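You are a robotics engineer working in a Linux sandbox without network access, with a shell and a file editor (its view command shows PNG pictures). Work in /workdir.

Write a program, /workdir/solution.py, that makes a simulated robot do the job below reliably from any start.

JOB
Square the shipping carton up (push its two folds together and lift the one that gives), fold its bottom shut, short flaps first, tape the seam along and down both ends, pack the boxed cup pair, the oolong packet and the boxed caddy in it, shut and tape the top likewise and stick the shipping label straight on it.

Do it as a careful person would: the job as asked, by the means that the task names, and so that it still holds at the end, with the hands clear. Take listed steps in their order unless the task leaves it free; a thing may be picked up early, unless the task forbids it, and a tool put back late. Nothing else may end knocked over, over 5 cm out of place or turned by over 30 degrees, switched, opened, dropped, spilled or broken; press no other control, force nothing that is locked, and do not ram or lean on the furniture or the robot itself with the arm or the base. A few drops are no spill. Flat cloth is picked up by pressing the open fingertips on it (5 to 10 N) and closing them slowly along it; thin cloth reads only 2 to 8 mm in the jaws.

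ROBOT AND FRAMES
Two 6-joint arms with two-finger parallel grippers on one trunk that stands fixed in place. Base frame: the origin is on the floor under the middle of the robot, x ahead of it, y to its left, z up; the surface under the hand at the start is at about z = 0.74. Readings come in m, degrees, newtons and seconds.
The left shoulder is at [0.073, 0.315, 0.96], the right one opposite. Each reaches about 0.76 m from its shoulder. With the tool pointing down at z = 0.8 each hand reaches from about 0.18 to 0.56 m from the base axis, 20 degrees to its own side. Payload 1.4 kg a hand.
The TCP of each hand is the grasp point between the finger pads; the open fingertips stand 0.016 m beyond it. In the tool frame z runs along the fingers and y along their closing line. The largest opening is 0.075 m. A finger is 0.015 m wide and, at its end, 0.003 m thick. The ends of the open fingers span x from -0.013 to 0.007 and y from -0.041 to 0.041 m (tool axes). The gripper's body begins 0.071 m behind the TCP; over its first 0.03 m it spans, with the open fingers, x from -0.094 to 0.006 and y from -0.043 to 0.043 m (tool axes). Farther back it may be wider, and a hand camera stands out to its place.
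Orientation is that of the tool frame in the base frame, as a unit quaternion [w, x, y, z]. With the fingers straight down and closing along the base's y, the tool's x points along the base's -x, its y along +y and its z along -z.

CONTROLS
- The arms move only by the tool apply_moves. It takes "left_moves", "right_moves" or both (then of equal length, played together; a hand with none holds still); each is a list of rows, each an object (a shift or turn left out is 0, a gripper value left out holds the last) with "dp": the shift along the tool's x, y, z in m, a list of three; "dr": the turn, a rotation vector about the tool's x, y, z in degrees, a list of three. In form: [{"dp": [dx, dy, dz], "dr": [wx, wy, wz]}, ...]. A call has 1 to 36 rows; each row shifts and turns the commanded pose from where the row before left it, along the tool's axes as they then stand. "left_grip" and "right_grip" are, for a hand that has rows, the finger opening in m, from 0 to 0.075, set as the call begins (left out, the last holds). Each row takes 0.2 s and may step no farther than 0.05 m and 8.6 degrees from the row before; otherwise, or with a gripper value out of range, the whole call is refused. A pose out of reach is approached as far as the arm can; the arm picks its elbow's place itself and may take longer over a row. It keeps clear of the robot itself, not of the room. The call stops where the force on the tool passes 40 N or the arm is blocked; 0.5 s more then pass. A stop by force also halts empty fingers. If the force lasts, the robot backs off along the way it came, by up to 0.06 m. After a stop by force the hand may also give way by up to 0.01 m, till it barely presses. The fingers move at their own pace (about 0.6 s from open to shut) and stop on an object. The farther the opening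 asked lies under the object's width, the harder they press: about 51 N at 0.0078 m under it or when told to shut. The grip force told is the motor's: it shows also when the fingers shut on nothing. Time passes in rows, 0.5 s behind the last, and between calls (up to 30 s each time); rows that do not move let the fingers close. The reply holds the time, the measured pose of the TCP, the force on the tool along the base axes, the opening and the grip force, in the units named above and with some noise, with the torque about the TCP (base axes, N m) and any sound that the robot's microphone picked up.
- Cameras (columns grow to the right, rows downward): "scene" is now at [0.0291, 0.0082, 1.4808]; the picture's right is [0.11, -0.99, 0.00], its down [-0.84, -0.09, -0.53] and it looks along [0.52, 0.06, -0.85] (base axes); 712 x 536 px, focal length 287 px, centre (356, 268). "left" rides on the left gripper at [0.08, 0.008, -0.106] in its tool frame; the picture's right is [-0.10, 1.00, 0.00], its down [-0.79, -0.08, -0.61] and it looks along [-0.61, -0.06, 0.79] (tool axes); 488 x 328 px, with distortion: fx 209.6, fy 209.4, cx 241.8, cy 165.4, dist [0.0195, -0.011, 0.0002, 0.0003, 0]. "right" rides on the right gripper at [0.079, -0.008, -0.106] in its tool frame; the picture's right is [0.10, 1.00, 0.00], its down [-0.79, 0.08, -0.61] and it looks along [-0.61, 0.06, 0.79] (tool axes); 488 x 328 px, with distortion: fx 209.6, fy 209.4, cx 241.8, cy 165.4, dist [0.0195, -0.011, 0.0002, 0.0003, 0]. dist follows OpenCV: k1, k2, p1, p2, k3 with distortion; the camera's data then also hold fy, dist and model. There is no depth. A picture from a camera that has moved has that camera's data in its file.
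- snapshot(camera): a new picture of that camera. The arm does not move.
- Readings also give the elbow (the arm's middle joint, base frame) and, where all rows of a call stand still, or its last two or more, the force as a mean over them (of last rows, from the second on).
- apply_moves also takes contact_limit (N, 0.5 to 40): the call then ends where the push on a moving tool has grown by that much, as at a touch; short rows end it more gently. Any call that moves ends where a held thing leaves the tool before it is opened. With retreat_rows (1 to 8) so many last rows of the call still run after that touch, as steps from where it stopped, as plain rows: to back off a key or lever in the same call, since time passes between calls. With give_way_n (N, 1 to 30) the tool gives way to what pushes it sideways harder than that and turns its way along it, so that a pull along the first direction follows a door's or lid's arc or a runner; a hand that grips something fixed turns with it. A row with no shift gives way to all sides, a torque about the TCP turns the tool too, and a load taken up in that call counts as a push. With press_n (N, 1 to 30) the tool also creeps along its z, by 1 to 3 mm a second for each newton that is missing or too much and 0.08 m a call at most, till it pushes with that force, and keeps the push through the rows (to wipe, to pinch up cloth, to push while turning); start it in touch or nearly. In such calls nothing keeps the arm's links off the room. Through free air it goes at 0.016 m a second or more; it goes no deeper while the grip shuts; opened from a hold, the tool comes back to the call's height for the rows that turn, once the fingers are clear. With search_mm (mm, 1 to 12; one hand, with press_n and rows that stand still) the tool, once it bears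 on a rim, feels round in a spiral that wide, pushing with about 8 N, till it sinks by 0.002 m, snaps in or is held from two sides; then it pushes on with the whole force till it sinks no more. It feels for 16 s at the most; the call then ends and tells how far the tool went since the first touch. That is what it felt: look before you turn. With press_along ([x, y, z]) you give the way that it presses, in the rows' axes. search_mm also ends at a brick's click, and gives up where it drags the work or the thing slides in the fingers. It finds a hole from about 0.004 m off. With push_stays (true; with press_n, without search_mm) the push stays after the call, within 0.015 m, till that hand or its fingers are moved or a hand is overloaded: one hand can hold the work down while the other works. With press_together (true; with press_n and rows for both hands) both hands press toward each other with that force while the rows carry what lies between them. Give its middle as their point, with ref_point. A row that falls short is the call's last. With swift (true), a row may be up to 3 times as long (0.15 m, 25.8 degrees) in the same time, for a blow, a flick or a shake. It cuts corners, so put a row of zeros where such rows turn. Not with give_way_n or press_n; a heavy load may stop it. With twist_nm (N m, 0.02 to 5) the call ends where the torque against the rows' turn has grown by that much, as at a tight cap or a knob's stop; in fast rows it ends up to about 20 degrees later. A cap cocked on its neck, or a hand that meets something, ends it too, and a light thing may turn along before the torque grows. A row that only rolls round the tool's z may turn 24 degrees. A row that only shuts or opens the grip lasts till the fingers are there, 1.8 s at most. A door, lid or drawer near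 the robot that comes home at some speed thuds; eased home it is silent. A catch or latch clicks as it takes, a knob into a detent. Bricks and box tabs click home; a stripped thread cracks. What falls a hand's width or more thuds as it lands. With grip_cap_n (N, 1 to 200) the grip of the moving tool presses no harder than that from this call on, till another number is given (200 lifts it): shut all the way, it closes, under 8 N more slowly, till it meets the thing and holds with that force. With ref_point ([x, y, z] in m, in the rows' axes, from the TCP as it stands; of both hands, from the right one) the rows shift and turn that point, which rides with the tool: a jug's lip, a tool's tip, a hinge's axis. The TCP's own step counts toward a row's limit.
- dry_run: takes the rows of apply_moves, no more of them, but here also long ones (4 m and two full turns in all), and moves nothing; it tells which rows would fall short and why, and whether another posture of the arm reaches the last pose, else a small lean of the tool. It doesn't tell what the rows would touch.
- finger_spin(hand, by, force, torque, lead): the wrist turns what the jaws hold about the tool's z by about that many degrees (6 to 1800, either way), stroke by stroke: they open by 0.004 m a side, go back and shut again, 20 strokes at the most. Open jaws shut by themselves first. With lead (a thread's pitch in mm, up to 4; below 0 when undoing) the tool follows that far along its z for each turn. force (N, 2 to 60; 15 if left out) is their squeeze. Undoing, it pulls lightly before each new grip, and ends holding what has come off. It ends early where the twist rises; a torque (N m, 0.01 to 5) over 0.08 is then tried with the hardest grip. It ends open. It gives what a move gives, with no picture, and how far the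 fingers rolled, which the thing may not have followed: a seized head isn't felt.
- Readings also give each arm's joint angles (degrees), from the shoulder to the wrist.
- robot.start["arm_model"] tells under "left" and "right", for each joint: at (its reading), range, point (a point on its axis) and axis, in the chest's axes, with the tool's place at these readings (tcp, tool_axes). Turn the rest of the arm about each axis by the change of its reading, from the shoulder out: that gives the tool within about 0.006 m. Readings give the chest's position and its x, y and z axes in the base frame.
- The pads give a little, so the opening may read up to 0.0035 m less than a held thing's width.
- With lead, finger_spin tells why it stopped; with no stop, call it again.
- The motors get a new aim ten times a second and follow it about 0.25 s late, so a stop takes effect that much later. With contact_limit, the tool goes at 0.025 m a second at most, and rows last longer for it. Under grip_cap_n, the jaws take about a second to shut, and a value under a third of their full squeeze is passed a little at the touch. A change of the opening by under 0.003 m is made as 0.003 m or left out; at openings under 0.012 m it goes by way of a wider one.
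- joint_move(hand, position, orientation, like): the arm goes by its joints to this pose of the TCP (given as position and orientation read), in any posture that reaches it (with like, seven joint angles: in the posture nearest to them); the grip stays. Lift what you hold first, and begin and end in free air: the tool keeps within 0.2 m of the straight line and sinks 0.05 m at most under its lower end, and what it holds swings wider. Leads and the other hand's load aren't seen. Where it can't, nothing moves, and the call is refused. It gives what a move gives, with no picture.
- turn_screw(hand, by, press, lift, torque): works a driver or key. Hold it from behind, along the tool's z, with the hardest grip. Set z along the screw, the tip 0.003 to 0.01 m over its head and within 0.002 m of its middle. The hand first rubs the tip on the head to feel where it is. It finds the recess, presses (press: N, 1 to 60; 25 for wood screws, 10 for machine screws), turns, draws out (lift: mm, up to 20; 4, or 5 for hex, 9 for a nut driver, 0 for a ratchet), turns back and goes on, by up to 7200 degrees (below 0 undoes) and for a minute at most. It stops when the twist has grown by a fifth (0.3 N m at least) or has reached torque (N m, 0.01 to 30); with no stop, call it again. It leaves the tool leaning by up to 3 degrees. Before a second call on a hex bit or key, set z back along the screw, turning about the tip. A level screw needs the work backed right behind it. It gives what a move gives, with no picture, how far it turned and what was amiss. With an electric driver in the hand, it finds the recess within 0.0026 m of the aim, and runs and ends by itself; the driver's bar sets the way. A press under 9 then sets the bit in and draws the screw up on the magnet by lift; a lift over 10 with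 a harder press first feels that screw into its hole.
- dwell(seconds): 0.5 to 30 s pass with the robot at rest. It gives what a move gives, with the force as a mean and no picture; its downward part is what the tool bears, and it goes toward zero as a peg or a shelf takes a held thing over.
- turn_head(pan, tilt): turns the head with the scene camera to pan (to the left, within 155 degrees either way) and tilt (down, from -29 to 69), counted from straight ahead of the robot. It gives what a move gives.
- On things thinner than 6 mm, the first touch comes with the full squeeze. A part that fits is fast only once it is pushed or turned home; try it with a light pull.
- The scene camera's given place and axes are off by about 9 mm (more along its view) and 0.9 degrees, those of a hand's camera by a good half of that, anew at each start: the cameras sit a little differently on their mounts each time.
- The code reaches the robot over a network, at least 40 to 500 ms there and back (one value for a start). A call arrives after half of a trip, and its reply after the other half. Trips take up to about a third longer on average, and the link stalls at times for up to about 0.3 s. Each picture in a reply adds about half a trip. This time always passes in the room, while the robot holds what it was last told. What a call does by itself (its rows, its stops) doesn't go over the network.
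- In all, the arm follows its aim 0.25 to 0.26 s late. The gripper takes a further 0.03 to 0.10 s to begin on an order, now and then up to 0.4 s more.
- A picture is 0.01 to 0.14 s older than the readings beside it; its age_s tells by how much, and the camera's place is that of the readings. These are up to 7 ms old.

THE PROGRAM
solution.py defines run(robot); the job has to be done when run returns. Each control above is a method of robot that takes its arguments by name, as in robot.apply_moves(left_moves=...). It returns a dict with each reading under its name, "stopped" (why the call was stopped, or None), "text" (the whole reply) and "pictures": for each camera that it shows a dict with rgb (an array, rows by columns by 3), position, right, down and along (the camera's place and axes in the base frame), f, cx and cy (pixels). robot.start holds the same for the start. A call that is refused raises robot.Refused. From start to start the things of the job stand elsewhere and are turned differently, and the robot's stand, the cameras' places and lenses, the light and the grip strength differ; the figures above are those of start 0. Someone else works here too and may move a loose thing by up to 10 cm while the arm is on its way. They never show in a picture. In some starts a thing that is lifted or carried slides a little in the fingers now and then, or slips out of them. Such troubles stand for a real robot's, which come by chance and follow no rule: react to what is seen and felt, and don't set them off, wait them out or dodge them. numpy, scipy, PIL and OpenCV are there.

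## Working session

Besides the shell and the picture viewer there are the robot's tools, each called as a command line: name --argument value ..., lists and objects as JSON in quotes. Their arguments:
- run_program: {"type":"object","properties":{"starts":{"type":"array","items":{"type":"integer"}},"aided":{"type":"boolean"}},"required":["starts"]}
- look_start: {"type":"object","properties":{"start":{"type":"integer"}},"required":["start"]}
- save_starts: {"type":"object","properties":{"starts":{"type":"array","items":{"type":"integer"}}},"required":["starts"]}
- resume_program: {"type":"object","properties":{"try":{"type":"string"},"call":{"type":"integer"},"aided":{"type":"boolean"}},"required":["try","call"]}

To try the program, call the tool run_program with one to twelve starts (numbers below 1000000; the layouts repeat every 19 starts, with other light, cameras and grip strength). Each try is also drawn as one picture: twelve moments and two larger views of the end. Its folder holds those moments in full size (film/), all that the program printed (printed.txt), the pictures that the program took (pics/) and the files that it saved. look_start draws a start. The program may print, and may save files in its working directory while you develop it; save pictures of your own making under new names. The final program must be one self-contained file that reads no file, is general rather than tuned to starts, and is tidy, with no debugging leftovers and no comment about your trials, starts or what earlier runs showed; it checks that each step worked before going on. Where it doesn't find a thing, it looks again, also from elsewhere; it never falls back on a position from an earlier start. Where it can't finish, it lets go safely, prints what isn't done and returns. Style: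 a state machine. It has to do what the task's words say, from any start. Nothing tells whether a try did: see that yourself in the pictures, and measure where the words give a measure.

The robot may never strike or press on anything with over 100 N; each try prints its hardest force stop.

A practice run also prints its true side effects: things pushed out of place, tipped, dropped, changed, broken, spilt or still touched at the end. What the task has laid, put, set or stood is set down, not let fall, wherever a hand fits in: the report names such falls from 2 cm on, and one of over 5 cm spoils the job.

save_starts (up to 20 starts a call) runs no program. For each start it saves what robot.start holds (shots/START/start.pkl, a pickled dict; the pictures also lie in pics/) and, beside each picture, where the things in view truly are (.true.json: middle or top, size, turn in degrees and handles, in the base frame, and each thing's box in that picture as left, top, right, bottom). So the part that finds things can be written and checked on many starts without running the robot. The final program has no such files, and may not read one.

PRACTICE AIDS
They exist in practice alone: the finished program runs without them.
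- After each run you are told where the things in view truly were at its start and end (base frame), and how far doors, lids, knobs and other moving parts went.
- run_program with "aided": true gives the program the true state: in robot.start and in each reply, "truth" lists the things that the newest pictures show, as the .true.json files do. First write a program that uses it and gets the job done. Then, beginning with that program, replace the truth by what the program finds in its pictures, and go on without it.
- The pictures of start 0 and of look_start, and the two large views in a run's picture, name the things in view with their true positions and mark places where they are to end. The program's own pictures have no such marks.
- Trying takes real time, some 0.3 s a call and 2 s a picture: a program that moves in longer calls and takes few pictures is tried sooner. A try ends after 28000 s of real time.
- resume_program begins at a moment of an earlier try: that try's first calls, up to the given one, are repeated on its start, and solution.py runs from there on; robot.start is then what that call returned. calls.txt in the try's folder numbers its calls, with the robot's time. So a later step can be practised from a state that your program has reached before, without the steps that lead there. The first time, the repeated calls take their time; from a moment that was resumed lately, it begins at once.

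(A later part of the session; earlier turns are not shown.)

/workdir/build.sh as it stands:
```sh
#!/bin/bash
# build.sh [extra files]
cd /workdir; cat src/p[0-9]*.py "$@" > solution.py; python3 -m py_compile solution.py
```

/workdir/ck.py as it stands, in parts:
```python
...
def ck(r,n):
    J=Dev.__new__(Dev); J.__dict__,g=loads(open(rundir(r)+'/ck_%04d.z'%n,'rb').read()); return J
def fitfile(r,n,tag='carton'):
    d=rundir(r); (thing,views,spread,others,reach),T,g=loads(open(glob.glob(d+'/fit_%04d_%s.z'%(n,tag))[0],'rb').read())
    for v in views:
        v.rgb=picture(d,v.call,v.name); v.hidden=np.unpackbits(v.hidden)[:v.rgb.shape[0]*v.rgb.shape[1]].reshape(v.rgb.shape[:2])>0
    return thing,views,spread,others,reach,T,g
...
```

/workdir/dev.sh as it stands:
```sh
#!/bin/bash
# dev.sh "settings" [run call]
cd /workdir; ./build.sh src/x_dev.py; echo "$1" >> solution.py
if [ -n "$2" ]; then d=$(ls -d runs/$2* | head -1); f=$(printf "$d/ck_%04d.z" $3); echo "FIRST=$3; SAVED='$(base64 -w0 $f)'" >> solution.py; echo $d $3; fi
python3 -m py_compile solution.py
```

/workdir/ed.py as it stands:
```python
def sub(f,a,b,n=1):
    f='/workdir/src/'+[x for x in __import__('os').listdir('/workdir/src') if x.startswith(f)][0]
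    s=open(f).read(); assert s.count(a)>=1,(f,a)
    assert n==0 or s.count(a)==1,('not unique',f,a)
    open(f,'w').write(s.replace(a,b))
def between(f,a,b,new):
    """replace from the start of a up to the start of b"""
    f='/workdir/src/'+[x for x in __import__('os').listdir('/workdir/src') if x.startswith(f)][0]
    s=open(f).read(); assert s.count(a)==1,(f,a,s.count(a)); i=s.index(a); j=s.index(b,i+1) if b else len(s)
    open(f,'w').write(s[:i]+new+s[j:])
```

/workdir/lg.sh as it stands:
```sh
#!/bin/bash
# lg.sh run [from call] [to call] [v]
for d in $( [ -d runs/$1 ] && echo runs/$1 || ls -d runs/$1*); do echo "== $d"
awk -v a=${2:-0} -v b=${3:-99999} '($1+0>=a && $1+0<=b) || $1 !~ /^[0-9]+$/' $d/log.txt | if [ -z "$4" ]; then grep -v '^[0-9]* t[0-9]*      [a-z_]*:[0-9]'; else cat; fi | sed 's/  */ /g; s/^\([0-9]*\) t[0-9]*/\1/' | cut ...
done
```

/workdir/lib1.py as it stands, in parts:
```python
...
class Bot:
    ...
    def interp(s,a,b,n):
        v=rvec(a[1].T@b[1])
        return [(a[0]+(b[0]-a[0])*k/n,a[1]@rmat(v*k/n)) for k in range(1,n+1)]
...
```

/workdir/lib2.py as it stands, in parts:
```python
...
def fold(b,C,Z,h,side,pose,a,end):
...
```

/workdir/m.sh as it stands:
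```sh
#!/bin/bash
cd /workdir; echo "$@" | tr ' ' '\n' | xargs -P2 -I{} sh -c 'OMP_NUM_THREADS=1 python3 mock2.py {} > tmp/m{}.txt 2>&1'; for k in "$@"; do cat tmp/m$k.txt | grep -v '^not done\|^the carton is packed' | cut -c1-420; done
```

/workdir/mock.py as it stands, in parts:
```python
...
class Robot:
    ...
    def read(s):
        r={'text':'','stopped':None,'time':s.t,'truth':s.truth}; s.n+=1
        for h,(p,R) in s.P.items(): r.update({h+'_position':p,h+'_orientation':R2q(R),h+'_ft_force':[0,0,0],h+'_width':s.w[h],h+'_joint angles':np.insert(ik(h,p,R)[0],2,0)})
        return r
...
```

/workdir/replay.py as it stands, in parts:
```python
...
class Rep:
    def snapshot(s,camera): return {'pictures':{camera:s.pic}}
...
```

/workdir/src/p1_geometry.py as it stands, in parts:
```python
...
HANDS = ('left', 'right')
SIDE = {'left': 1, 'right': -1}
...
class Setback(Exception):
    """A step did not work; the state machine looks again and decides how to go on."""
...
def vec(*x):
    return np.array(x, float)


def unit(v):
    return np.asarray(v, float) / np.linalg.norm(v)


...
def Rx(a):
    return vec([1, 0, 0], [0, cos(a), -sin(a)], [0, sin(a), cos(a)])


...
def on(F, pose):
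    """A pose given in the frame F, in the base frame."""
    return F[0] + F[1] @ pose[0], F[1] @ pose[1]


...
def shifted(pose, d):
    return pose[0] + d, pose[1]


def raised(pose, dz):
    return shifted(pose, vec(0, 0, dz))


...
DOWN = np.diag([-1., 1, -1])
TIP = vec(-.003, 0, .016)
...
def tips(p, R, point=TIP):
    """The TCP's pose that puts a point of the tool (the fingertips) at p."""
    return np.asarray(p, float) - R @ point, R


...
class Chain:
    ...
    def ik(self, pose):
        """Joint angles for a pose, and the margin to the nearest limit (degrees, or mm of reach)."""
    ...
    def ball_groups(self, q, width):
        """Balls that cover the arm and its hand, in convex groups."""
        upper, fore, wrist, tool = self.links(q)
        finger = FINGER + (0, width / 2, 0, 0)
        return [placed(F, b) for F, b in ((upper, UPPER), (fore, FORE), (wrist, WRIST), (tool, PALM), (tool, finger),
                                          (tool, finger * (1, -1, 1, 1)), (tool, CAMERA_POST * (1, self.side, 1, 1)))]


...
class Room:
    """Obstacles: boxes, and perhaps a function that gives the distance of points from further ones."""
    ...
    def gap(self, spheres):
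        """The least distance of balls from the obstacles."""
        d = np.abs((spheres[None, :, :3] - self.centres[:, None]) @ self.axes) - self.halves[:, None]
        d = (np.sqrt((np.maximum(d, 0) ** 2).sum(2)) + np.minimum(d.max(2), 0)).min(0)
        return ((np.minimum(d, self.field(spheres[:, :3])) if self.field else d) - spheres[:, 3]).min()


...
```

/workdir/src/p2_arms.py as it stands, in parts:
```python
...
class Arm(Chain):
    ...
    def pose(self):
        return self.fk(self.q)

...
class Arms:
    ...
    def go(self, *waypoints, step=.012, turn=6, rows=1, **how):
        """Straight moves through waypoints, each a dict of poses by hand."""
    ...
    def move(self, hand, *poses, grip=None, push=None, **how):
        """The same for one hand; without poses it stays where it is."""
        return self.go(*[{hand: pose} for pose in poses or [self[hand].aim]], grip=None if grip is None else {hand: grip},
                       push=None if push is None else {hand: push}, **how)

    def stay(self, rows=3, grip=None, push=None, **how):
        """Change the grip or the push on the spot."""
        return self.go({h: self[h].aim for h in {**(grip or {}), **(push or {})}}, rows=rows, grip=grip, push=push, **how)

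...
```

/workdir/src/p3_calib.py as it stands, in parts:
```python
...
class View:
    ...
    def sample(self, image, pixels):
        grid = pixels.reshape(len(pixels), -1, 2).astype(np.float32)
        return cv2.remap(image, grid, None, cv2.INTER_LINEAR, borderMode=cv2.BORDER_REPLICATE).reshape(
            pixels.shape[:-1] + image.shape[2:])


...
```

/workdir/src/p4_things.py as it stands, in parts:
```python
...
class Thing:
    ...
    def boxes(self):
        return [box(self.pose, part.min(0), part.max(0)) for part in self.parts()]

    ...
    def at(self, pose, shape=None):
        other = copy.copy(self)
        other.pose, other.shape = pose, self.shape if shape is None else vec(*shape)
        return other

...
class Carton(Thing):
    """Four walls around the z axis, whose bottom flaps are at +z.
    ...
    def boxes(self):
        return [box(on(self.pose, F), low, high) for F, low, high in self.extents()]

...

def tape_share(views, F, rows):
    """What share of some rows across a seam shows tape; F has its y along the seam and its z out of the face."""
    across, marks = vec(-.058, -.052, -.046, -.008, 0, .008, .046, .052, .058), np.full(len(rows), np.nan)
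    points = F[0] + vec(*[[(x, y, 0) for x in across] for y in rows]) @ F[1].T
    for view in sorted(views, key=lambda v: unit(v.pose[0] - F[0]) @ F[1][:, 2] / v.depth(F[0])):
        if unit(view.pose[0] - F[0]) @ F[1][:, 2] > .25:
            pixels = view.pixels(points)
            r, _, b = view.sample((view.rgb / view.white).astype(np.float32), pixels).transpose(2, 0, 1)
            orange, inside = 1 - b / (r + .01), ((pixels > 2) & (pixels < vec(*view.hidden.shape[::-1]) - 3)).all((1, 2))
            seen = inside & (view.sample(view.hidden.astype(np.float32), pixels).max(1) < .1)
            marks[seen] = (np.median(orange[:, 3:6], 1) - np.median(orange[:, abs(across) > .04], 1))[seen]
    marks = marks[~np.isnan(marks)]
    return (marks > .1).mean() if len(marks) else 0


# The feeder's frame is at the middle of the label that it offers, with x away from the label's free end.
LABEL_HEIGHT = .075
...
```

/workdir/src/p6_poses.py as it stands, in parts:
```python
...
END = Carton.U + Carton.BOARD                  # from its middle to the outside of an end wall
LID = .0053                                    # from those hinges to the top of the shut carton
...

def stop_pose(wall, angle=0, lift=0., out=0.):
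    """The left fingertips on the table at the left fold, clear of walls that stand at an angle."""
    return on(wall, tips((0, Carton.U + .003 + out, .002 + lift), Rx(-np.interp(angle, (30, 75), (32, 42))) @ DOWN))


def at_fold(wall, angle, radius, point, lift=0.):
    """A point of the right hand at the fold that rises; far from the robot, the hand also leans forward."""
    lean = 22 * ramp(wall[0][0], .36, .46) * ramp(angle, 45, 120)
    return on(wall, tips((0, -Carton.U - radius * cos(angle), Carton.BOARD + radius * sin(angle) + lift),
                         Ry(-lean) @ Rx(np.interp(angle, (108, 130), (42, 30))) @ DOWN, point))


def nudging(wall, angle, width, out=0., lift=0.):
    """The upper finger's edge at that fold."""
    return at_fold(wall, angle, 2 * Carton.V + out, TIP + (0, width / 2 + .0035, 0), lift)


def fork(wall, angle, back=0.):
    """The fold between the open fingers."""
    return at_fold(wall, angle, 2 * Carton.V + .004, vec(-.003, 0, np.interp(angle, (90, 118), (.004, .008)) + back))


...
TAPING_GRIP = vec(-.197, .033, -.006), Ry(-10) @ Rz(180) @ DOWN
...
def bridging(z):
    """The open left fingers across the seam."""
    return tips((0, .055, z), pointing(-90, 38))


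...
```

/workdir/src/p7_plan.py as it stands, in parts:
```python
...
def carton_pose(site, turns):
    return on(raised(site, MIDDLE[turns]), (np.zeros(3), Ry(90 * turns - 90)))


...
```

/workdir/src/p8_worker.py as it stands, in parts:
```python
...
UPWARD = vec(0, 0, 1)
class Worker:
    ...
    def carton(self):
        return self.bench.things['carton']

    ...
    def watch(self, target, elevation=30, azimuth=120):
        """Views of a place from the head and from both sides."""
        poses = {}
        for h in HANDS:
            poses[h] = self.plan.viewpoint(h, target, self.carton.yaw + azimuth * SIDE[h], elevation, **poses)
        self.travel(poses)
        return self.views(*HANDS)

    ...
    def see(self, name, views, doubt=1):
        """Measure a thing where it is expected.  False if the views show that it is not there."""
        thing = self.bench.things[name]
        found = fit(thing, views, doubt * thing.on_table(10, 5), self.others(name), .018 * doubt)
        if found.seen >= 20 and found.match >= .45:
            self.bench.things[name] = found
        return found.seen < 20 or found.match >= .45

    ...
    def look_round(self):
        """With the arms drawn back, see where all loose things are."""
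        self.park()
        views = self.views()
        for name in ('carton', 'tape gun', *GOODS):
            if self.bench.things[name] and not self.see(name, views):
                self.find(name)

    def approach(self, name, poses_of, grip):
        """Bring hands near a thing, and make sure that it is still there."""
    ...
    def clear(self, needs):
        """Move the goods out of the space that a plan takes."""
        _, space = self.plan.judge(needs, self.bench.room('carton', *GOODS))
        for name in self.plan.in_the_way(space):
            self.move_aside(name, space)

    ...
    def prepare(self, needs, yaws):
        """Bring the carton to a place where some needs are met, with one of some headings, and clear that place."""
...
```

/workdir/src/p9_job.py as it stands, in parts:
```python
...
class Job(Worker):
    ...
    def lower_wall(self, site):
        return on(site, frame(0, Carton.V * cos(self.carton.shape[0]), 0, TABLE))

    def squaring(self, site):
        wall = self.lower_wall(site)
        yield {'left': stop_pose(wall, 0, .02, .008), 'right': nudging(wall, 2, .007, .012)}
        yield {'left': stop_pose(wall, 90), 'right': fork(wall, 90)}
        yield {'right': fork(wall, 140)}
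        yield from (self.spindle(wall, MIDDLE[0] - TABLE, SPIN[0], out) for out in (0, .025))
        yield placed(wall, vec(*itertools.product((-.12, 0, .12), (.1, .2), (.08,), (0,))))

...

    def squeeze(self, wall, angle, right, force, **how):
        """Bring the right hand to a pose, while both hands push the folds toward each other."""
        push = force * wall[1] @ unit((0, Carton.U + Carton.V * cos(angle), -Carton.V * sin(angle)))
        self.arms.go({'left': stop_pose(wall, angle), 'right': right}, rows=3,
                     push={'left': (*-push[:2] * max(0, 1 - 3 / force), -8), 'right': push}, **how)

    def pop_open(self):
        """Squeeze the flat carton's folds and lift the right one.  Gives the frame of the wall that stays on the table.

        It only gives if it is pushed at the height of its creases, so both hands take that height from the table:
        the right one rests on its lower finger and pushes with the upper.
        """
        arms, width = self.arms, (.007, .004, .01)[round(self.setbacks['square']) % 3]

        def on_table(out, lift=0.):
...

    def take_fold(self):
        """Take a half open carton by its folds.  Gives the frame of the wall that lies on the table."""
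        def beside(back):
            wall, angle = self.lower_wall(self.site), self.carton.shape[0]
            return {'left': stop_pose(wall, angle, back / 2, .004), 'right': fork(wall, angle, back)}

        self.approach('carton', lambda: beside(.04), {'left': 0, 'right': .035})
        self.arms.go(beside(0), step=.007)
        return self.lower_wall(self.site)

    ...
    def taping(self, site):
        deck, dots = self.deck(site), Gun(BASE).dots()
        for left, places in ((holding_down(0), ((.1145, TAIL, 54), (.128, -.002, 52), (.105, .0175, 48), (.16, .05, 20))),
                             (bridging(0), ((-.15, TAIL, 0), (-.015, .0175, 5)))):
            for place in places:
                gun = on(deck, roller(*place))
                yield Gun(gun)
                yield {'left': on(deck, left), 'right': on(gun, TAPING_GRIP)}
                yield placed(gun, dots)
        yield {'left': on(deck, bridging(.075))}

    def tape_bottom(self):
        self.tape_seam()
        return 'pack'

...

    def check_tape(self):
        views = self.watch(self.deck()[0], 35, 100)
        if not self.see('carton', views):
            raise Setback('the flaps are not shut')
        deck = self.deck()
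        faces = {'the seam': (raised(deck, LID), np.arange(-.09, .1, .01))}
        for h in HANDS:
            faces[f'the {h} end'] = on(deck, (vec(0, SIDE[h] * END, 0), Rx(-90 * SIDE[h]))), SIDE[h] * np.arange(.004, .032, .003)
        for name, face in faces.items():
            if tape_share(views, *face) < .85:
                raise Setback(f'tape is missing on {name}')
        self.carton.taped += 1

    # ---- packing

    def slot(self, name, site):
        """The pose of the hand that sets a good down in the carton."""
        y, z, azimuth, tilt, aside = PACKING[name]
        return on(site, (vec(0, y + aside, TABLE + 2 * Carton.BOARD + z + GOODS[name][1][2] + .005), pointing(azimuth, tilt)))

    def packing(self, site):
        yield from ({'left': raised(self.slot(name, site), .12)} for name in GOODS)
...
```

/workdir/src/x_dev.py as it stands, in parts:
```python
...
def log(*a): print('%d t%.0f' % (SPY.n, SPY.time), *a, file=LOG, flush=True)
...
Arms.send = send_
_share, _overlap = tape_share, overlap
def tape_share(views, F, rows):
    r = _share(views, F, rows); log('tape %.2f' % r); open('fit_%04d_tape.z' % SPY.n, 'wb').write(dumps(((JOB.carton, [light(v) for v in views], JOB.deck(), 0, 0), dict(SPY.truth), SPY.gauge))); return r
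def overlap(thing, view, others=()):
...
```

View /workdir/tmp/a.png

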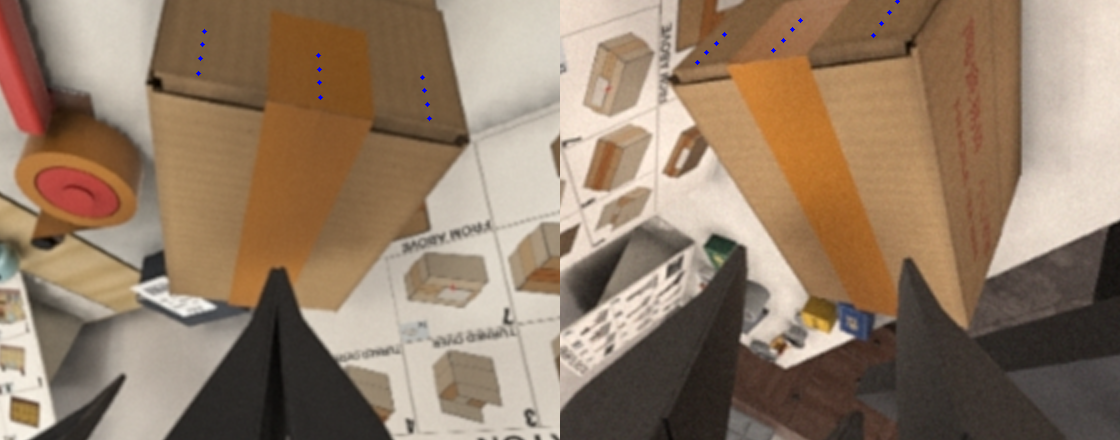

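```bash
cd /workdir && cat > tmp/e.py <<'EOF'
from ed import *
between('p4','def tape_share','# The feeder','''def tape_marks(views, F, rows):
    """For each visible row across a seam, whether it shows tape: more orange than the card, or else glossy.

    F has its y along the seam and its z out of the face.
    """
    across, marks = vec(-.058, -.052, -.046, -.008, 0, .008, .046, .052, .058), np.full(len(rows), np.nan)
    points = F[0] + vec(*[[(x, y, 0) for x in across] for y in rows]) @ F[1].T
    for view in views:
        if unit(view.pose[0] - F[0]) @ F[1][:, 2] > .2:
            pixels = view.pixels(points)
            r, _, b = view.sample((view.rgb / view.white).astype(np.float32), pixels).transpose(2, 0, 1)
            orange, bright = (np.median(x[:, 3:6], 1) - np.maximum(np.median(x[:, :3], 1), np.median(x[:, 6:], 1))
                              for x in (1 - b / (r + .01), np.log(r + .01)))
            seen = ((pixels > 2) & (pixels < vec(*view.hidden.shape[::-1]) - 3)).all((1, 2))
            seen &= view.sample(view.hidden.astype(np.float32), pixels).max(1) < .1
            marks[seen] = np.fmax(marks, np.maximum(orange / .08, bright / .12))[seen]
    return marks[~np.isnan(marks)] > 1


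''')
between('p9','    def check_tape','    # ---- packing','''    def check_tape(self):
        """Look for tape along the seam and on both ends, if need be from a second side."""
        views = []
        for elevation, azimuth in ((35, 100), (22, 70)):
            views += self.watch(self.deck()[0], elevation, azimuth)
            if not self.see('carton', views):
                raise Setback('the flaps are not shut')
            deck = self.deck()
            marks = {'the seam': tape_marks(views, raised(deck, LID), np.arange(-.09, .1, .01))}
            for h, s in SIDE.items():
                marks[f'the {h} end'] = tape_marks(views, on(deck, (vec(0, s * END, 0), Rx(-90 * s))), s * np.arange(.004, .03, .003))
            bare = [name for name, rows in marks.items() if rows.sum() < .8 * len(rows)]
            if not bare and min(map(len, marks.values())) > 3:
                break
        if bare:
            raise Setback('tape is missing on ' + ' and '.join(bare))
        self.carton.taped += 1

''')
sub('x_dev','''_share, _overlap = tape_share, overlap
def tape_share(views, F, rows):
    r = _share(views, F, rows); log('tape %.2f' % r);''','''_share, _overlap = tape_marks, overlap
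def tape_marks(views, F, rows):
    r = _share(views, F, rows); log('tape', ''.join('.#'[int(x)] for x in r));''')
EOF
python3 tmp/e.py; ./build.sh; cat > tmp/t.py <<'EOF'
exec(open('/workdir/ck.py').read())
c,views,deck,_,_,T,g=fitfile('065_start17',325,'tape')
for h, s in SIDE.items(): print(_share(views, on(deck, (vec(0, s * END, 0), Rx(-90 * s))), s * np.arange(.004, .03, .003)), _share(views, on(deck, (vec(0, s * END, 0), Rx(-90 * s))), s * np.arange(.06, .09, .003)))
EOF
python3 tmp/t.py; ./m.sh 6 12 13 3 14 16 5 0 | cut -c1-330
```

```text
[ True  True  True  True  True  True  True  True  True] [False False]
[ True  True  True  True  True  True  True  True  True] []
taping the bottom: there is no free way for the arm
['tape_bottom:271', 'tape_seam:298', 'travel:35', 'travel:217']
6 [pair] [cket] squa(0.32,-0.10,-4)1.1 grip(0.33,-0.03,-4)1.3 fold(0.35,-0.00,0)1.3 > tapi(0.35,-0.20,50)1.1 | calls 136 pics 58 sim 320 cpu 8
     
squaring the carton: there is no free way for the arm
['square:83', 'stage_gun:67', 'move_gun:154', 'put:140', 'travel:35', 'travel:217']
12  | calls 8 pics 5 sim 18 cpu 3
     square/take/r/body:-2
squaring the carton: a pose is out of the left arm's reach
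['square:86', 'prepare:49', 'prepare:221', 'clear:165', 'move_aside:52', 'move_aside:158', 'take:126', 'approach:90', 'travel:35', 'travel:229', 'play:67', 'play:94']
13 [pair] [cket] | calls 28 pics 18 sim 63 cpu 3
     square/approach/l/body:-13 square/approach/l/joint:-3
3 [cket] > [cket] squa(0.39,0.10,0)1.1 grip(0.39,0.17,0)1.1 fold(0.39,0.10,8)1.3 > tapi(0.41,-0.08,50)1.3 > grip(0.35,-0.03,-10)1.3 > grip(0.38,0.13,0)1.3 pack(0.38,0.12,-10)1.0 pack(0.38,0.12,-10)1.0 pack(0.38,0.12,-10)1.0 [addy] > fold(0.41,0.10,0)1.3 > tapi(0.41,-0.02,50)1.2 > labe(0.41,0.04,5)1.3 | calls 472 pics 189 sim 117
     square/slide/l/body:-2
14 [cket] > squa(0.39,0.10,0)1.1 grip(0.39,0.17,0)1.1 fold(0.39,0.10,8)1.3 > tapi(0.41,-0.08,50)1.3 > grip(0.35,-0.03,-10)1.3 > grip(0.41,0.13,0)1.3 pack(0.41,0.13,-10)1.0 pack(0.41,0.13,-10)1.0 pack(0.41,0.13,-10)1.0 [addy] > fold(0.41,0.13,8)1.3 > tapi(0.41,-0.02,50)1.2 > labe(0.41,0.01,5)1.3 | calls 458 pics 181 sim 1153 cpu 
     square/slide/l/body:-11
16 [cket] [addy] > squa(0.36,0.04,0)1.2 grip(0.36,0.11,0)1.3 fold(0.36,0.06,0)1.3 > tapi(0.38,-0.14,40)1.0 > grip(0.36,0.03,0)1.3 > grip(0.38,0.07,0)1.3 pack(0.38,0.10,-10)1.0 pack(0.38,0.10,-10)1.0 pack(0.38,0.10,-10)1.0 > fold(0.38,0.10,8)1.3 > tapi(0.38,-0.09,40)1.0 > labe(0.36,-0.09,5)1.3 | calls 456 pics 181 sim 1144 cpu 15
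     square/take/r/room:-18 square/put/r/room:-24 square/slide/r/body:-14 tidy/take/r/room:-18 tidy/put/r/room:-24
5 [cket] squa(0.48,0.05,0)1.1 grip(0.48,0.13,0)1.3 fold(0.48,0.06,0)1.3 > tapi(0.47,-0.09,50)1.2 > grip(0.47,-0.09,10)1.3 grip(0.53,-0.08,0)0.8 [pair] pack(0.42,0.10,-10)1.0 pack(0.42,0.10,-10)1.0 pack(0.42,0.10,-10)1.0 [addy] > fold(0.42,0.10,0)1.3 > tapi(0.47,-0.08,50)1.3 > labe(0.48,-0.03,5)1.3 | calls 447 pics 181 sim 1123 c
     pack/approach/l/room:-1 pack/take/l/room:-23
0 [pair] > squa(0.39,0.07,8)1.3 grip(0.38,0.14,8)1.2 fold(0.39,0.10,8)1.3 > tapi(0.42,-0.08,50)1.3 > grip(0.50,-0.12,0)1.3 grip(0.47,-0.06,10)1.1 [cket] pack(0.41,0.06,-20)1.0 pack(0.41,0.06,-20)1.0 pack(0.41,0.06,-20)1.0 > fold(0.41,0.07,0)1.3 > tapi(0.42,-0.03,50)1.3 > labe(0.42,-0.03,5)1.3 | calls 449 pics 177 sim 1128 cpu 15
     
```

```bash
cd /workdir && cat > tmp/e.py <<'EOF'
from ed import *
sub('p9','''        yield {'left': on(deck, bridging(.075))}
''','''        yield {'left': on(deck, bridging(.075))}
        arm, carton = self.arms['right'], Room(self.carton.at(carton_pose(site, self.turns)).boxes())
        for lift in (0, .055):
            yield carton.gap(np.vstack(arm.ball_groups(arm.ik(raised(on(self.gun_rest, TAPING_GRIP), lift))[0], .05))) / .02
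''')
EOF
python3 tmp/e.py; ./build.sh; ./m.sh 6 | cut -c1-400; ./dev.sh "MAX_SETBACKS=2"
```

```text
6 [pair] [cket] squa(0.32,-0.10,-4)1.1 grip(0.33,-0.03,-4)1.3 fold(0.35,-0.00,0)1.3 > tapi(0.39,0.01,60)0.0 > grip(0.39,0.01,0)1.3 grip(0.36,0.01,0)1.3 [pair] [addy] pack(0.39,0.04,-20)1.0 pack(0.39,0.04,-20)1.0 pack(0.39,0.04,-20)1.0 > fold(0.39,0.04,0)1.3 > tapi(0.39,-0.00,50)0.0 > labe(0.38,0.01,5)1.3 | calls 465 pics 189 sim 1153 cpu 21
     pack/approach/l/room:-3 pack/roll/l/room:-3
```

run_program --starts '[1,8,4,17]' --aided true

```text
start 1: the program ran to its end; ended at 1110 s after 638 calls; force stops 1, the hardest at 40 N; side effects: none; picture: runs/067_start1/film.png
truly, at the start (base frame, m): shipping carton middle [0.427, -0.006, 0.742], turned -76.0 degrees; boxed cup pair middle [0.467, 0.31, 0.759], turned 175.0 degrees; shipping carton inside top [0.386, -0.016, 0.813], turned -76.0 degrees; oolong packet middle [0.515, 0.208, 0.757], turned 43.0 degrees; boxed caddy middle [0.577, 0.317, 0.76], turned 152.0 degrees; shipping label middle [0.676, -0.386, 0.815], turned -90.0 degrees; shipping carton back bottom flap middle [0.379, -0.162, 0.751], turned to 0.0 degrees (shut 90.0, open 0.0); shipping carton front bottom flap middle [0.346, -0.026, 0.742], turned to 0.0 degrees (shut 90.0, open 0.0); shipping carton left bottom flap middle [0.342, 0.004, 0.748], turned to 0.0 degrees (shut 90.0, open 0.0); shipping carton back wall middle [0.461, -0.142, 0.751], turned to 178.0 degrees (shut 90.0, open 0.0); shipping carton left wall middle [0.42, 0.023, 0.748], turned to 2.0 degrees (shut 90.0, open 0.0); shipping carton back top flap middle [0.542, -0.122, 0.751], turned to 0.0 degrees (shut 90.0, open 0.0); shipping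 carton front top flap middle [0.508, 0.014, 0.742], turned to 0.0 degrees (shut 90.0, open 0.0); shipping carton left top flap middle [0.497, 0.042, 0.748], turned to 0.0 degrees (shut 90.0, open 0.0); red tape gun middle [0.479, -0.34, 0.769], turned 0.0 degrees; millstone lid middle [0.395, 0.46, 0.752], turned 90.0 degrees
truly, at the end (base frame, m): shipping carton middle [0.43, 0.023, 0.79], turned -95.0 degrees; shipping carton inside top [0.501, 0.017, 0.832], turned -95.0 degrees; oolong packet middle [0.512, 0.058, 0.802], turned 83.0 degrees; boxed caddy middle [0.495, -0.043, 0.767], turned -6.0 degrees; shipping label middle [0.676, -0.386, 0.815], turned -90.0 degrees; shipping carton front bottom flap middle [0.435, 0.023, 0.873], turned to 8.0 degrees (shut 90.0, open 0.0); shipping carton right bottom flap middle [0.493, -0.084, 0.87], turned to 0.2 degrees (shut 90.0, open 0.0); shipping carton left bottom flap middle [0.51, 0.118, 0.87], turned to 1.5 degrees (shut 90.0, open 0.0); shipping carton right wall middle [0.493, -0.085, 0.79], turned to 89.8 degrees (shut 90.0, open 0.0); shipping carton back bottom flap middle [0.574, 0.011, 0.874], turned to -0.8 degrees (shut 90.0, open 0.0); shipping carton left wall middle [0.51, 0.118, 0.79], turned to 89.8 degrees (shut 90.0, open 0.0); shipping carton back wall middle [0.573, 0.011, 0.79], turned to 90.2 degrees (shut 90.0, open 0.0); carton leaflet middle [0.694, -0.016, 0.886], turned -91.0 degrees; red tape gun middle [0.325, -0.307, 0.769], turned -70.0 degrees; millstone lid middle [0.395, 0.46, 0.752], turned 90.0 degrees; millstone bowl middle [0.525, 0.474, 0.771], turned -30.0 degrees
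truly, parts that move: shipping carton back bottom flap turns from 90 (shut) to 0 (open) degrees: 0 at the start, -9.6 to 1.1 on the way, -0.8 at the end; shipping carton front bottom flap turns from 90 (shut) to 0 (open) degrees: 0 at the start, 0 to 20.3 on the way, 8 at the end; shipping carton left bottom flap turns from 90 (shut) to 0 (open) degrees: 0 at the start, 0 to 2.8 on the way, 1.5 at the end; shipping carton back wall turns from 90 (shut) to 0 (open) degrees: 178 at the start, 45 to 178 on the way, 90.2 at the end; shipping carton left wall turns from 90 (shut) to 0 (open) degrees: 2 at the start, 2 to 135 on the way, 89.8 at the end; shipping carton back top flap turns from 90 (shut) to 0 (open) degrees: 0 at the start, 0 to 90.3 on the way, 90 at the end; shipping carton front top flap turns from 90 (shut) to 0 (open) degrees: 0 at the start, -1.4 to 90.3 on the way, 90 at the end; shipping carton left top flap turns from 90 (shut) to 0 (open) degrees: 0 at the start, 0 to 106.2 on the way, 89.7 at the end
folding the bottom: the carton has not rolled over
packing: the oolong packet is not in the hand
packing: the oolong packet is not where it was
folding the top: the flaps are not folded in

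start 8: the program ran to its end; ended at 1484 s after 835 calls; force stops 1, the hardest at 40 N; side effects: none; picture: runs/067_start8/film.png
truly, at the start (base frame, m): shipping carton middle [0.331, 0.105, 0.742], turned -65.0 degrees; boxed cup pair middle [0.346, 0.405, 0.759], turned -32.0 degrees; shipping carton inside top [0.293, 0.087, 0.813], turned -65.0 degrees; oolong packet middle [0.367, 0.287, 0.757], turned 94.0 degrees; boxed caddy middle [0.265, 0.3, 0.76], turned 158.0 degrees; shipping label middle [0.578, -0.268, 0.815], turned -88.0 degrees; shipping carton front bottom flap middle [0.255, 0.069, 0.742], turned to 0.0 degrees (shut 90.0, open 0.0); shipping carton left bottom flap middle [0.246, 0.098, 0.748], turned to 0.0 degrees (shut 90.0, open 0.0); shipping carton back bottom flap middle [0.315, -0.057, 0.751], turned to 0.0 degrees (shut 90.0, open 0.0); shipping carton left wall middle [0.318, 0.132, 0.748], turned to 2.0 degrees (shut 90.0, open 0.0); shipping carton back wall middle [0.39, -0.021, 0.751], turned to 178.0 degrees (shut 90.0, open 0.0); shipping carton left top flap middle [0.39, 0.167, 0.748], turned to 0.0 degrees (shut 90.0, open 0.0); shipping carton front top flap middle [0.407, 0.141, 0.742], turned to 0.0 degrees (shut 90.0, open 0.0); shipping carton back top flap middle [0.466, 0.015, 0.751], turned to 0.0 degrees (shut 90.0, open 0.0); red tape gun middle [0.379, -0.24, 0.769], turned 0.0 degrees; carton leaflet middle [0.587, 0.202, 0.886], turned -86.0 degrees
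truly, at the end (base frame, m): shipping carton middle [0.478, -0.008, 0.79], turned -84.0 degrees; shipping label middle [0.373, -0.018, 0.84], turned 6.0 degrees; tasting cup middle [0.19, -0.45, 0.754], turned 90.0 degrees; tasting cup middle [0.27, -0.45, 0.754], turned 90.0 degrees; tasting cup middle [0.19, -0.53, 0.754], turned 90.0 degrees; tasting cup middle [0.27, -0.53, 0.754], turned 90.0 degrees; tasting cup middle [0.35, -0.45, 0.754], turned 90.0 degrees; millstone lid middle [0.295, 0.56, 0.752], turned 90.0 degrees; tasting cup middle [0.35, -0.53, 0.754], turned 90.0 degrees; red tape gun middle [0.38, -0.239, 0.769], turned 2.0 degrees; little teapot middle [0.439, -0.494, 0.765], turned -82.0 degrees; infuser basket middle [0.285, 0.65, 0.758], turned 90.0 degrees; millstone bowl middle [0.425, 0.574, 0.771], turned -30.0 degrees; little teapot lid middle [0.445, -0.61, 0.754], turned 90.0 degrees; shipping carton right wall middle [0.418, -0.117, 0.79], turned to 90.0 degrees (shut 90.0, open 0.0); shipping carton right top flap middle [0.414, -0.081, 0.834], turned to 89.8 degrees (shut 90.0, open 0.0)
truly, parts that move: shipping carton front bottom flap turns from 90 (shut) to 0 (open) degrees: 0 at the start, -1.4 to 90.3 on the way, 90 at the end; shipping carton left bottom flap turns from 90 (shut) to 0 (open) degrees: 0 at the start, 0 to 105.2 on the way, 89.7 at the end; shipping carton back bottom flap turns from 90 (shut) to 0 (open) degrees: 0 at the start, -0.7 to 90.3 on the way, 90 at the end; shipping carton left wall turns from 90 (shut) to 0 (open) degrees: 2 at the start, 2 to 135 on the way, 90 at the end; shipping carton back wall turns from 90 (shut) to 0 (open) degrees: 178 at the start, 45 to 178 on the way, 90 at the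 end; shipping carton left top flap turns from 90 (shut) to 0 (open) degrees: 0 at the start, 0 to 101.4 on the way, 89.8 at the end; shipping carton front top flap turns from 90 (shut) to 0 (open) degrees: 0 at the start, -4.2 to 90.3 on the way, 90.2 at the end; shipping carton back top flap turns from 90 (shut) to 0 (open) degrees: 0 at the start, 0 to 90.3 on the way, 90.1 at the end
taping the top: the tape gun is not where it was
the carton is packed, taped and labelled

start 4: the program ran to its end; ended at 1553 s after 767 calls; force stops 0; side effects: pc carton back is still touched; picture: runs/067_start4/film.png
truly, at the start (base frame, m): shipping carton middle [0.476, 0.105, 0.742], turned -76.0 degrees; boxed cup pair middle [0.46, 0.397, 0.759], turned -154.0 degrees; shipping carton inside top [0.435, 0.095, 0.813], turned -76.0 degrees; oolong packet middle [0.589, 0.274, 0.757], turned 7.0 degrees; boxed caddy middle [0.68, 0.384, 0.76], turned 14.0 degrees; shipping label middle [0.734, -0.338, 0.815], turned -90.0 degrees; shipping carton back bottom flap middle [0.428, -0.05, 0.751], turned to 0.0 degrees (shut 90.0, open 0.0); shipping carton left bottom flap middle [0.391, 0.115, 0.748], turned to 0.0 degrees (shut 90.0, open 0.0); shipping carton left wall middle [0.469, 0.135, 0.748], turned to 2.0 degrees (shut 90.0, open 0.0); shipping carton front bottom flap middle [0.395, 0.085, 0.742], turned to 0.0 degrees (shut 90.0, open 0.0); shipping carton left top flap middle [0.546, 0.154, 0.748], turned to 0.0 degrees (shut 90.0, open 0.0); millstone lid middle [0.445, 0.51, 0.752], turned 90.0 degrees; shipping carton back wall middle [0.51, -0.03, 0.751], turned to 178.0 degrees (shut 90.0, open 0.0); shipping carton front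 top flap middle [0.557, 0.126, 0.742], turned to 0.0 degrees (shut 90.0, open 0.0); millstone bowl middle [0.575, 0.524, 0.771], turned -30.0 degrees; infuser basket middle [0.435, 0.6, 0.758], turned 90.0 degrees
truly, at the end (base frame, m): shipping label middle [0.734, -0.338, 0.815], turned -90.0 degrees; shipping carton back wall middle [0.503, -0.153, 0.79], turned to 90.1 degrees (shut 90.0, open 0.0); shipping carton left top flap middle [0.492, -0.056, 0.834], turned to 89.8 degrees (shut 90.0, open 0.0); shipping carton back top flap middle [0.524, -0.125, 0.838], turned to 90.1 degrees (shut 90.0, open 0.0); shipping carton left wall middle [0.464, -0.035, 0.79], turned to 89.9 degrees (shut 90.0, open 0.0); red tape gun middle [0.439, -0.239, 0.786], turned -51.0 degrees; shipping carton front top flap middle [0.567, -0.066, 0.838], turned to 90.2 degrees (shut 90.0, open 0.0); carton leaflet middle [0.749, 0.055, 0.886], turned -95.0 degrees; millstone lid middle [0.445, 0.51, 0.752], turned 90.0 degrees; tasting cup middle [0.42, -0.5, 0.754], turned 90.0 degrees; tasting cup middle [0.34, -0.5, 0.754], turned 90.0 degrees; tasting cup middle [0.5, -0.5, 0.754], turned 90.0 degrees; infuser basket middle [0.435, 0.6, 0.758], turned 90.0 degrees; label feeder middle [0.767, -0.338, 0.777], turned -90.0 degrees
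truly, parts that move: shipping carton back bottom flap turns from 90 (shut) to 0 (open) degrees: 0 at the start, -0.2 to 90.3 on the way, 90 at the end; shipping carton left bottom flap turns from 90 (shut) to 0 (open) degrees: 0 at the start, 0 to 106.1 on the way, 89.7 at the end; shipping carton left wall turns from 90 (shut) to 0 (open) degrees: 2 at the start, 2 to 135 on the way, 89.9 at the end; shipping carton front bottom flap turns from 90 (shut) to 0 (open) degrees: 0 at the start, 0 to 90.3 on the way, 90 at the end; shipping carton left top flap turns from 90 (shut) to 0 (open) degrees: 0 at the start, 0 to 101.3 on the way, 89.8 at the end; shipping carton back wall turns from 90 (shut) to 0 (open) degrees: 178 at the start, 45 to 178 on the way, 90.1 at the end; shipping carton front top flap turns from 90 (shut) to 0 (open) degrees: 0 at the start, -3.8 to 90.3 on the way, 90.2 at the end; shipping carton back top flap turns from 90 (shut) to 0 (open) degrees: 0 at the start, -0.1 to 90.4 on the way, 90.1 at the end
taping the top: the tape gun was stopped
taping the top: there is no free way for the arm
taping the top: the tape gun is not where it was

start 17: the program ran to its end; ended at 390 s after 231 calls; force stops 2, the hardest at 40 N; side effects: pc carton back is still touched; picture: runs/067_start17/film.png
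truly, at the start (base frame, m): shipping carton middle [0.385, 0.075, 0.742], turned -90.0 degrees; boxed cup pair middle [0.258, 0.332, 0.759], turned 117.0 degrees; shipping carton inside top [0.343, 0.075, 0.813], turned -90.0 degrees; oolong packet middle [0.493, 0.249, 0.757], turned 159.0 degrees; boxed caddy middle [0.468, 0.356, 0.76], turned -118.0 degrees; shipping label middle [0.578, -0.335, 0.815], turned -90.0 degrees; shipping carton back bottom flap middle [0.301, -0.065, 0.751], turned to 0.0 degrees (shut 90.0, open 0.0); shipping carton front bottom flap middle [0.301, 0.075, 0.742], turned to 0.0 degrees (shut 90.0, open 0.0); shipping carton back wall middle [0.385, -0.065, 0.751], turned to 178.0 degrees (shut 90.0, open 0.0); shipping carton left bottom flap middle [0.305, 0.105, 0.748], turned to 0.0 degrees (shut 90.0, open 0.0); shipping carton left wall middle [0.385, 0.105, 0.748], turned to 2.0 degrees (shut 90.0, open 0.0); shipping carton left top flap middle [0.465, 0.105, 0.748], turned to 0.0 degrees (shut 90.0, open 0.0); shipping carton back top flap middle [0.469, -0.065, 0.751], turned to 0.0 degrees (shut 90.0, open 0.0); shipping carton front top flap middle [0.469, 0.075, 0.742], turned to 0.0 degrees (shut 90.0, open 0.0); millstone lid middle [0.295, 0.51, 0.752], turned 90.0 degrees; millstone bowl middle [0.425, 0.524, 0.771], turned -30.0 degrees
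truly, at the end (base frame, m): shipping carton middle [0.356, 0.116, 0.744], turned -91.0 degrees; boxed cup pair middle [0.258, 0.332, 0.759], turned 117.0 degrees; shipping carton inside top [0.314, 0.115, 0.816], turned -91.0 degrees; oolong packet middle [0.493, 0.443, 0.757], turned -60.0 degrees; boxed caddy middle [0.422, 0.395, 0.76], turned 179.0 degrees; shipping label middle [0.582, -0.335, 0.827], turned -90.0 degrees; shipping carton right wall middle [0.354, -0.054, 0.743], turned to 2.0 degrees (shut 90.0, open 0.0); shipping carton back wall middle [0.355, -0.024, 0.75], turned to 178.0 degrees (shut 90.0, open 0.0); shipping carton left wall middle [0.357, 0.146, 0.751], turned to 2.0 degrees (shut 90.0, open 0.0); shipping carton right bottom flap middle [0.274, -0.053, 0.743], turned to 0.1 degrees (shut 90.0, open 0.0); shipping carton back bottom flap middle [0.271, -0.023, 0.75], turned to 0.0 degrees (shut 90.0, open 0.0); shipping carton left bottom flap middle [0.277, 0.147, 0.751], turned to 0.0 degrees (shut 90.0, open 0.0); shipping carton back top flap middle [0.439, -0.025, 0.75], turned to 0.0 degrees (shut 90.0, open 0.0); shipping carton left top flap middle [0.437, 0.145, 0.751], turned to 0.0 degrees (shut 90.0, open 0.0); shipping carton front bottom flap middle [0.273, 0.117, 0.744], turned to 0.2 degrees (shut 90.0, open 0.0); shipping carton front top flap middle [0.44, 0.115, 0.744], turned to 0.1 degrees (shut 90.0, open 0.0)
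truly, parts that move: shipping carton back bottom flap turns from 90 (shut) to 0 (open) degrees: 0 at the start, 0 to 0 on the way, 0 at the end; shipping carton front bottom flap turns from 90 (shut) to 0 (open) degrees: 0 at the start, 0 to 0.2 on the way, 0.2 at the end; shipping carton back wall turns from 90 (shut) to 0 (open) degrees: 178 at the start, 178 to 178 on the way, 178 at the end; shipping carton left bottom flap turns from 90 (shut) to 0 (open) degrees: 0 at the start, 0 to 0 on the way, 0 at the end; shipping carton left wall turns from 90 (shut) to 0 (open) degrees: 2 at the start, 2 to 2 on the way, 2 at the end; shipping carton left top flap turns from 90 (shut) to 0 (open) degrees: 0 at the start, 0 to 0 on the way, 0 at the end; shipping carton back top flap turns from 90 (shut) to 0 (open) degrees: 0 at the start, 0 to 0 on the way, 0 at the end; shipping carton front top flap turns from 90 (shut) to 0 (open) degrees: 0 at the start, 0 to 0.1 on the way, 0.1 at the end
squaring the carton: the boxed caddy is not where it was
squaring the carton: the carton has not opened
squaring the carton: the carton is not where it was
squaring the carton: the carton has not opened
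```

```bash
cd /workdir; cat > po.sh <<'EOF'
#!/bin/bash
for r in "$@"; do echo == $r; grep -h 'pop_open\|SETBACK' runs/$r/log.txt | grep -v 'approach' | sed 's/  */ /g; s/\] \[[-0-9 ]*\] F/] F/g' | cut -d' ' -f1,4- | cut -c1-150; done
EOF
chmod +x po.sh; ./po.sh 067_start17 | head -42; ./po.sh 067_start1 067_start8 067_start4| grep -v SETB
```

```text
== 067_start17
103 square the boxed caddy is not where it was
138 l[344 260 756] e[-5 -2 0] F[0 0 1] w0 r[344 -119 757] e[-3 -1 1] F[-1 0 1] w6
139 l[345 261 753] e[-4 -0 -3] F[0 0 11] w0 r[345 -119 755] e[-2 -1 -1] F[-1 -0 4] w6
140 pop_open:1906/square stopped in row 4 (right hand): the force on the tool passed its limit at 40 N (the readings are from after the stop); the com
140 l[345 260 755] e[0 0 0] F[-0 2 3] w0 r[347 -112 757] e[0 0 0] F[0 1 -0] w6
150 square the carton has not opened
165 square the carton is not where it was
219 l[348 262 754] e[-3 -1 -1] F[0 0 2] w0 r[342 -119 758] e[1 -1 0] F[-0 -1 1] w10
220 l[348 263 753] e[-3 1 -3] F[-1 0 12] w0 r[341 -120 757] e[1 -2 -1] F[0 -2 6] w10
221 pop_open:1906/square stopped in row 4 (right hand): the force on the tool passed its limit at 40 N (the readings are from after the stop); the com
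221 l[347 261 755] e[0 0 0] F[-1 2 4] w0 r[345 -111 758] e[0 0 0] F[-1 0 -0] w10
231 square the carton has not opened
== 067_start1
110 l[387 109 760] e[1 -1 4] F[-0 0 2] w0 r[472 -257 755] e[-5 1 -1] F[-2 -0 3] w8
111 l[384 112 752] e[-2 2 -3] F[2 -2 7] w0 r[473 -257 754] e[-4 1 -3] F[-0 -2 6] w8
112 l[383 110 753] e[-3 0 -3] F[-1 1 7] w0 r[470 -241 757] e[-4 6 0] F[4 -4 3] w8
153 fold_bottom the carton has not rolled over
472 pack the oolong packet is not in the hand
503 pack the oolong packet is not where it was
638 fold_top the flaps are not folded in
== 067_start8
204 l[340 286 754] e[-2 -0 -1] F[0 2 3] w0 r[379 -91 757] e[-1 0 -0] F[-2 0 1] w6
205 l[339 287 753] e[-2 1 -3] F[0 1 13] w0 r[379 -91 755] e[-2 0 -2] F[-2 -1 6] w6
206 pop_open:1906/square stopped in row 5 (right hand): the force on the tool passed its limit at 40 N (the readings are from after the stop); the com
206 l[339 285 754] e[0 0 0] F[-0 2 3] w0 r[380 -79 757] e[0 0 0] F[0 1 0] w6
651 tape_top the tape gun is not where it was
== 067_start4
147 l[502 222 756] e[3 0 1] F[0 1 1] w0 r[503 -157 759] e[1 1 3] F[-0 0 1] w6
148 l[502 222 751] e[2 1 -5] F[1 1 11] w0 r[502 -157 755] e[-0 1 -2] F[-0 -0 4] w6
149 l[501 221 751] e[2 0 -4] F[1 4 11] w0 r[502 -140 755] e[-0 6 -1] F[2 -4 2] w6
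737 tape_top the tape gun was stopped
743 tape_top there is no free way for the arm
767 tape_top the tape gun is not where it was
```

```bash
cd /workdir && cat > tmp/e.py <<'EOF'
from ed import *
between('p6','def stop_pose','def at_fold','''def stop_pose(wall, angle=0, lift=0., out=0.):
    """The left fingertips on the table at the left fold, clear of walls that stand at an angle."""
    return on(wall, tips((0, Carton.U + .003 + out, .002 + lift), Rx(-np.interp(angle, (30, 75), (STOP_TILT, 42))) @ DOWN))


STOP_TILT = 36


''')
between('p6','def nudging','def fork','''def nudging(wall, angle, out=0., lift=0.):
    """The upper edge of the shut fingertips at that fold."""
    return at_fold(wall, angle, 2 * Carton.V + out, TIP + (0, .003, 0), lift)


''')
sub('p9',"nudging(wall, 2, .007, .012)","nudging(wall, 2, .012)")
between('p9','    def pop_open','    def take_fold','''    def meet_folds(self, higher):
        """Set the left fingertips on the table at the flat carton, and push it against them with the right ones.

        The carton only gives if it is pushed at the height of its creases, so the right hand feels for the table first.
        Gives the frame of the lower long wall as each hand has felt it.
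        """
        arms = self.arms

        def beside(lift):
            wall = self.lower_wall(self.site)
            return {'left': stop_pose(wall, 0, lift, .004), 'right': nudging(wall, 2, .01, lift - .0044)}

        self.approach('carton', lambda: beside(.025), dict.fromkeys(HANDS, 0))
        wall = self.lower_wall(self.site)
        arms.go(beside(0), step=.006)
        arms.stay(push={'left': -8 * UPWARD, 'right': -5 * UPWARD})
        felt = {h: raised(wall, arms[h].pose[0][2] - arms[h].aim[0][2]) for h in HANDS}
        lift = higher
        for _ in range(4):
            arms.move('right', nudging(felt['right'], 2, .01, lift + .002), rows=2, push=np.zeros(3))
            arms.move('right', nudging(felt['right'], 2, 0, lift), step=.003)
            error = arms['right'].pose[0][2] - nudging(felt['right'], 2, 0, higher)[0][2]
            if abs(error) < .0007:
                break
            lift -= error
        arms.move('right', nudging(felt['right'], 2, -.011, lift), step=.002, push=wall[1] @ (0, 1, -.5))
        self.squeeze(felt['left'], 2, nudging(felt['right'], 2, -.008, lift), 6, out=.004)
        return {h: shifted(wall, arms[h].pose[0] - pose[0]) for h, pose in (('left', stop_pose(wall)), ('right', nudging(wall, 2)))}

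    def pop_open(self):
        """Squeeze the flat carton's folds and lift the right one.  Gives the frame of the wall that stays on the table."""
        arms, felt = self.arms, self.meet_folds((0, -.002, .002)[round(self.setbacks['square']) % 3])
        if np.linalg.norm(felt['left'][0] - felt['right'][0]) > .016:
            raise Setback('the fingertips have missed the folds')

        def span():
            return np.linalg.norm(np.subtract(*[arms[h].pose[0] + arms[h].pose[1] @ TIP for h in HANDS]))

        def lift(*stages):
            for angle, force in stages:
                self.squeeze(felt['left'], angle, nudging(felt['right'], angle), force)

        lift((8, 10))
        flat = span()
        lift((8, 14), (9, 18), (14, 14), (22, 12), (32, 10))
        if not .006 < flat - span() < .026:
            lift((20, 6), (8, 4), (2, 2))
            raise Setback('the carton has not opened')
        lift((45, 6), (60, 4))
        return felt['left']

''')
sub('p9',"def squeeze(self, wall, angle, right, force, **how):","def squeeze(self, wall, angle, right, force, out=0., **how):")
sub('p9',"self.arms.go({'left': stop_pose(wall, angle), 'right': right}, rows=3,","self.arms.go({'left': stop_pose(wall, angle, 0, out), 'right': right}, rows=3,")
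EOF
python3 tmp/e.py; grep CHECK runs/067_start17/log.txt | head -4; cat > tmp/x1.py <<'EOF'
def theta():
    SPY.truth.clear(); SPY.snapshot(camera='scene'); T=SPY.truth
    return [T[n]['now'] if k < 2 else 180 - T[n]['now'] for k, n in enumerate(CN[:3]) if n in T][0]
def square(s):
    global STOP_TILT
    s.look_round(); s.prepare(s.squaring, (0, 8, -8, 16)); A=s.arms
    for tilt,dz in TRIALS:
        STOP_TILT=tilt; felt=s.meet_folds(dz/1000); w=s.lower_wall(s.site); o=[]
        for ang,f in ((8,5),(8,7),(8,9),(8,12),(8,15),(8,19)):
            s.squeeze(felt['left'],ang,nudging(felt['right'],ang),f); th=theta(); o.append('%.0f:%.1f'%(SPY.last['left_ft_force'][1],th))
            if th>5: break
        log('TRIAL',tilt,dz,mm(felt['left'][0]-w[0]),mm(felt['right'][0]-w[0]),*o)
        s.squeeze(felt['left'],2,nudging(felt['right'],2),2)
        A.go({'left':stop_pose(w,0,.03,.01),'right':nudging(felt['right'],2,.012)},push=dict.fromkeys(HANDS,np.zeros(3)))
        A.move('right',nudging(w,2,.012,.04),nudging(w,2,-.13,.04),step=.03); t1=theta()
        A.move('right',nudging(w,2,-.13,.008),step=.01); A.move('right',rows=3,push=-6*UPWARD); A.move('right',nudging(w,2,-.13,.04),push=np.zeros(3))
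        log('TRIAL after',t1,theta()); s.see('carton',s.views(),1.5)
    raise Stop
Dev.square=square
EOF
```

```text
53 t148 CHECK square 0 stage_gun:1848/square
77 t176 CHECK square 0 prepare:1728/square
109 t222 CHECK square 0 stage_gun:1848/square
113 t224 CHECK square 0 prepare:1728/square
```

```bash
cd /workdir && ./lg.sh 067_start17 95 132 | cut -c1-170 | grep -v '^[0-9]* [a-z_]*:[0-9]*/[a-z_]* *$'; ./dev.sh "$(cat tmp/x1.py)
TRIALS=[(36,0),(36,-2),(36,2),(36,-4),(28,0),(44,0),(36,4),(28,-4),(44,-4)]" 067_start17 113
```

```text
== runs/067_start17
100 see put:1665/move_aside m0.98 n118 moved [-8 -2 0] oolong packet at [482 448 757] -60 | err [-3 2 0] yaw -1 tilt 0
103 MISS approach:1608/take m0.05 n73 moved [0 0 0] boxed caddy at [461 359 760] 61 | err [-33 38 0] yaw -2 tilt 0
103 SETBACK square the boxed caddy is not where it was
109 CHECK square 0 stage_gun:1848/square
111 see look_round:1601/stage_gun m0.99 n198 moved [-0 -0 0] carton at [378 8 746] 0 [2 0 0 0 0 0 0 0 0]
111 MISS look_round:1601/stage_gun m0.04 n23 moved [0 0 0] boxed caddy at [461 359 760] 61 | err [-33 38 0] yaw -2 tilt 0
112 found boxed caddy at [495 321 760] 62 | err [1 -1 0] yaw -1 tilt 0
113 CHECK square 0 prepare:1728/square
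115 see look_round:1601/prepare m0.99 n198 moved [0 0 0] carton at [378 8 746] 0 [2 0 0 0 0 0 0 0 0]
115 slide to [345 85 0] 0
119 see approach:1608/slide m0.85 n442 moved [1 -1 0] carton at [379 7 746] 0 [2 0 0 0 0 0 0 0 0] | err [1 -1 -0] yaw -0.1 true [2 0 -0 0 0 0 ? 0 0] tilt 0
129 CHECK square 0 prepare:1728/square
131 see look_round:1601/prepare m0.99 n200 moved [6 -9 0] carton at [351 76 746] -1 [2 0 0 0 0 0 0 0 0] | err [-0 -0 -0] true [? ? ? ? ? ? ? ? ?] tilt 0
131 READY squaring [351 76 0] -1 ease 1.0
runs/067_start17 113
```

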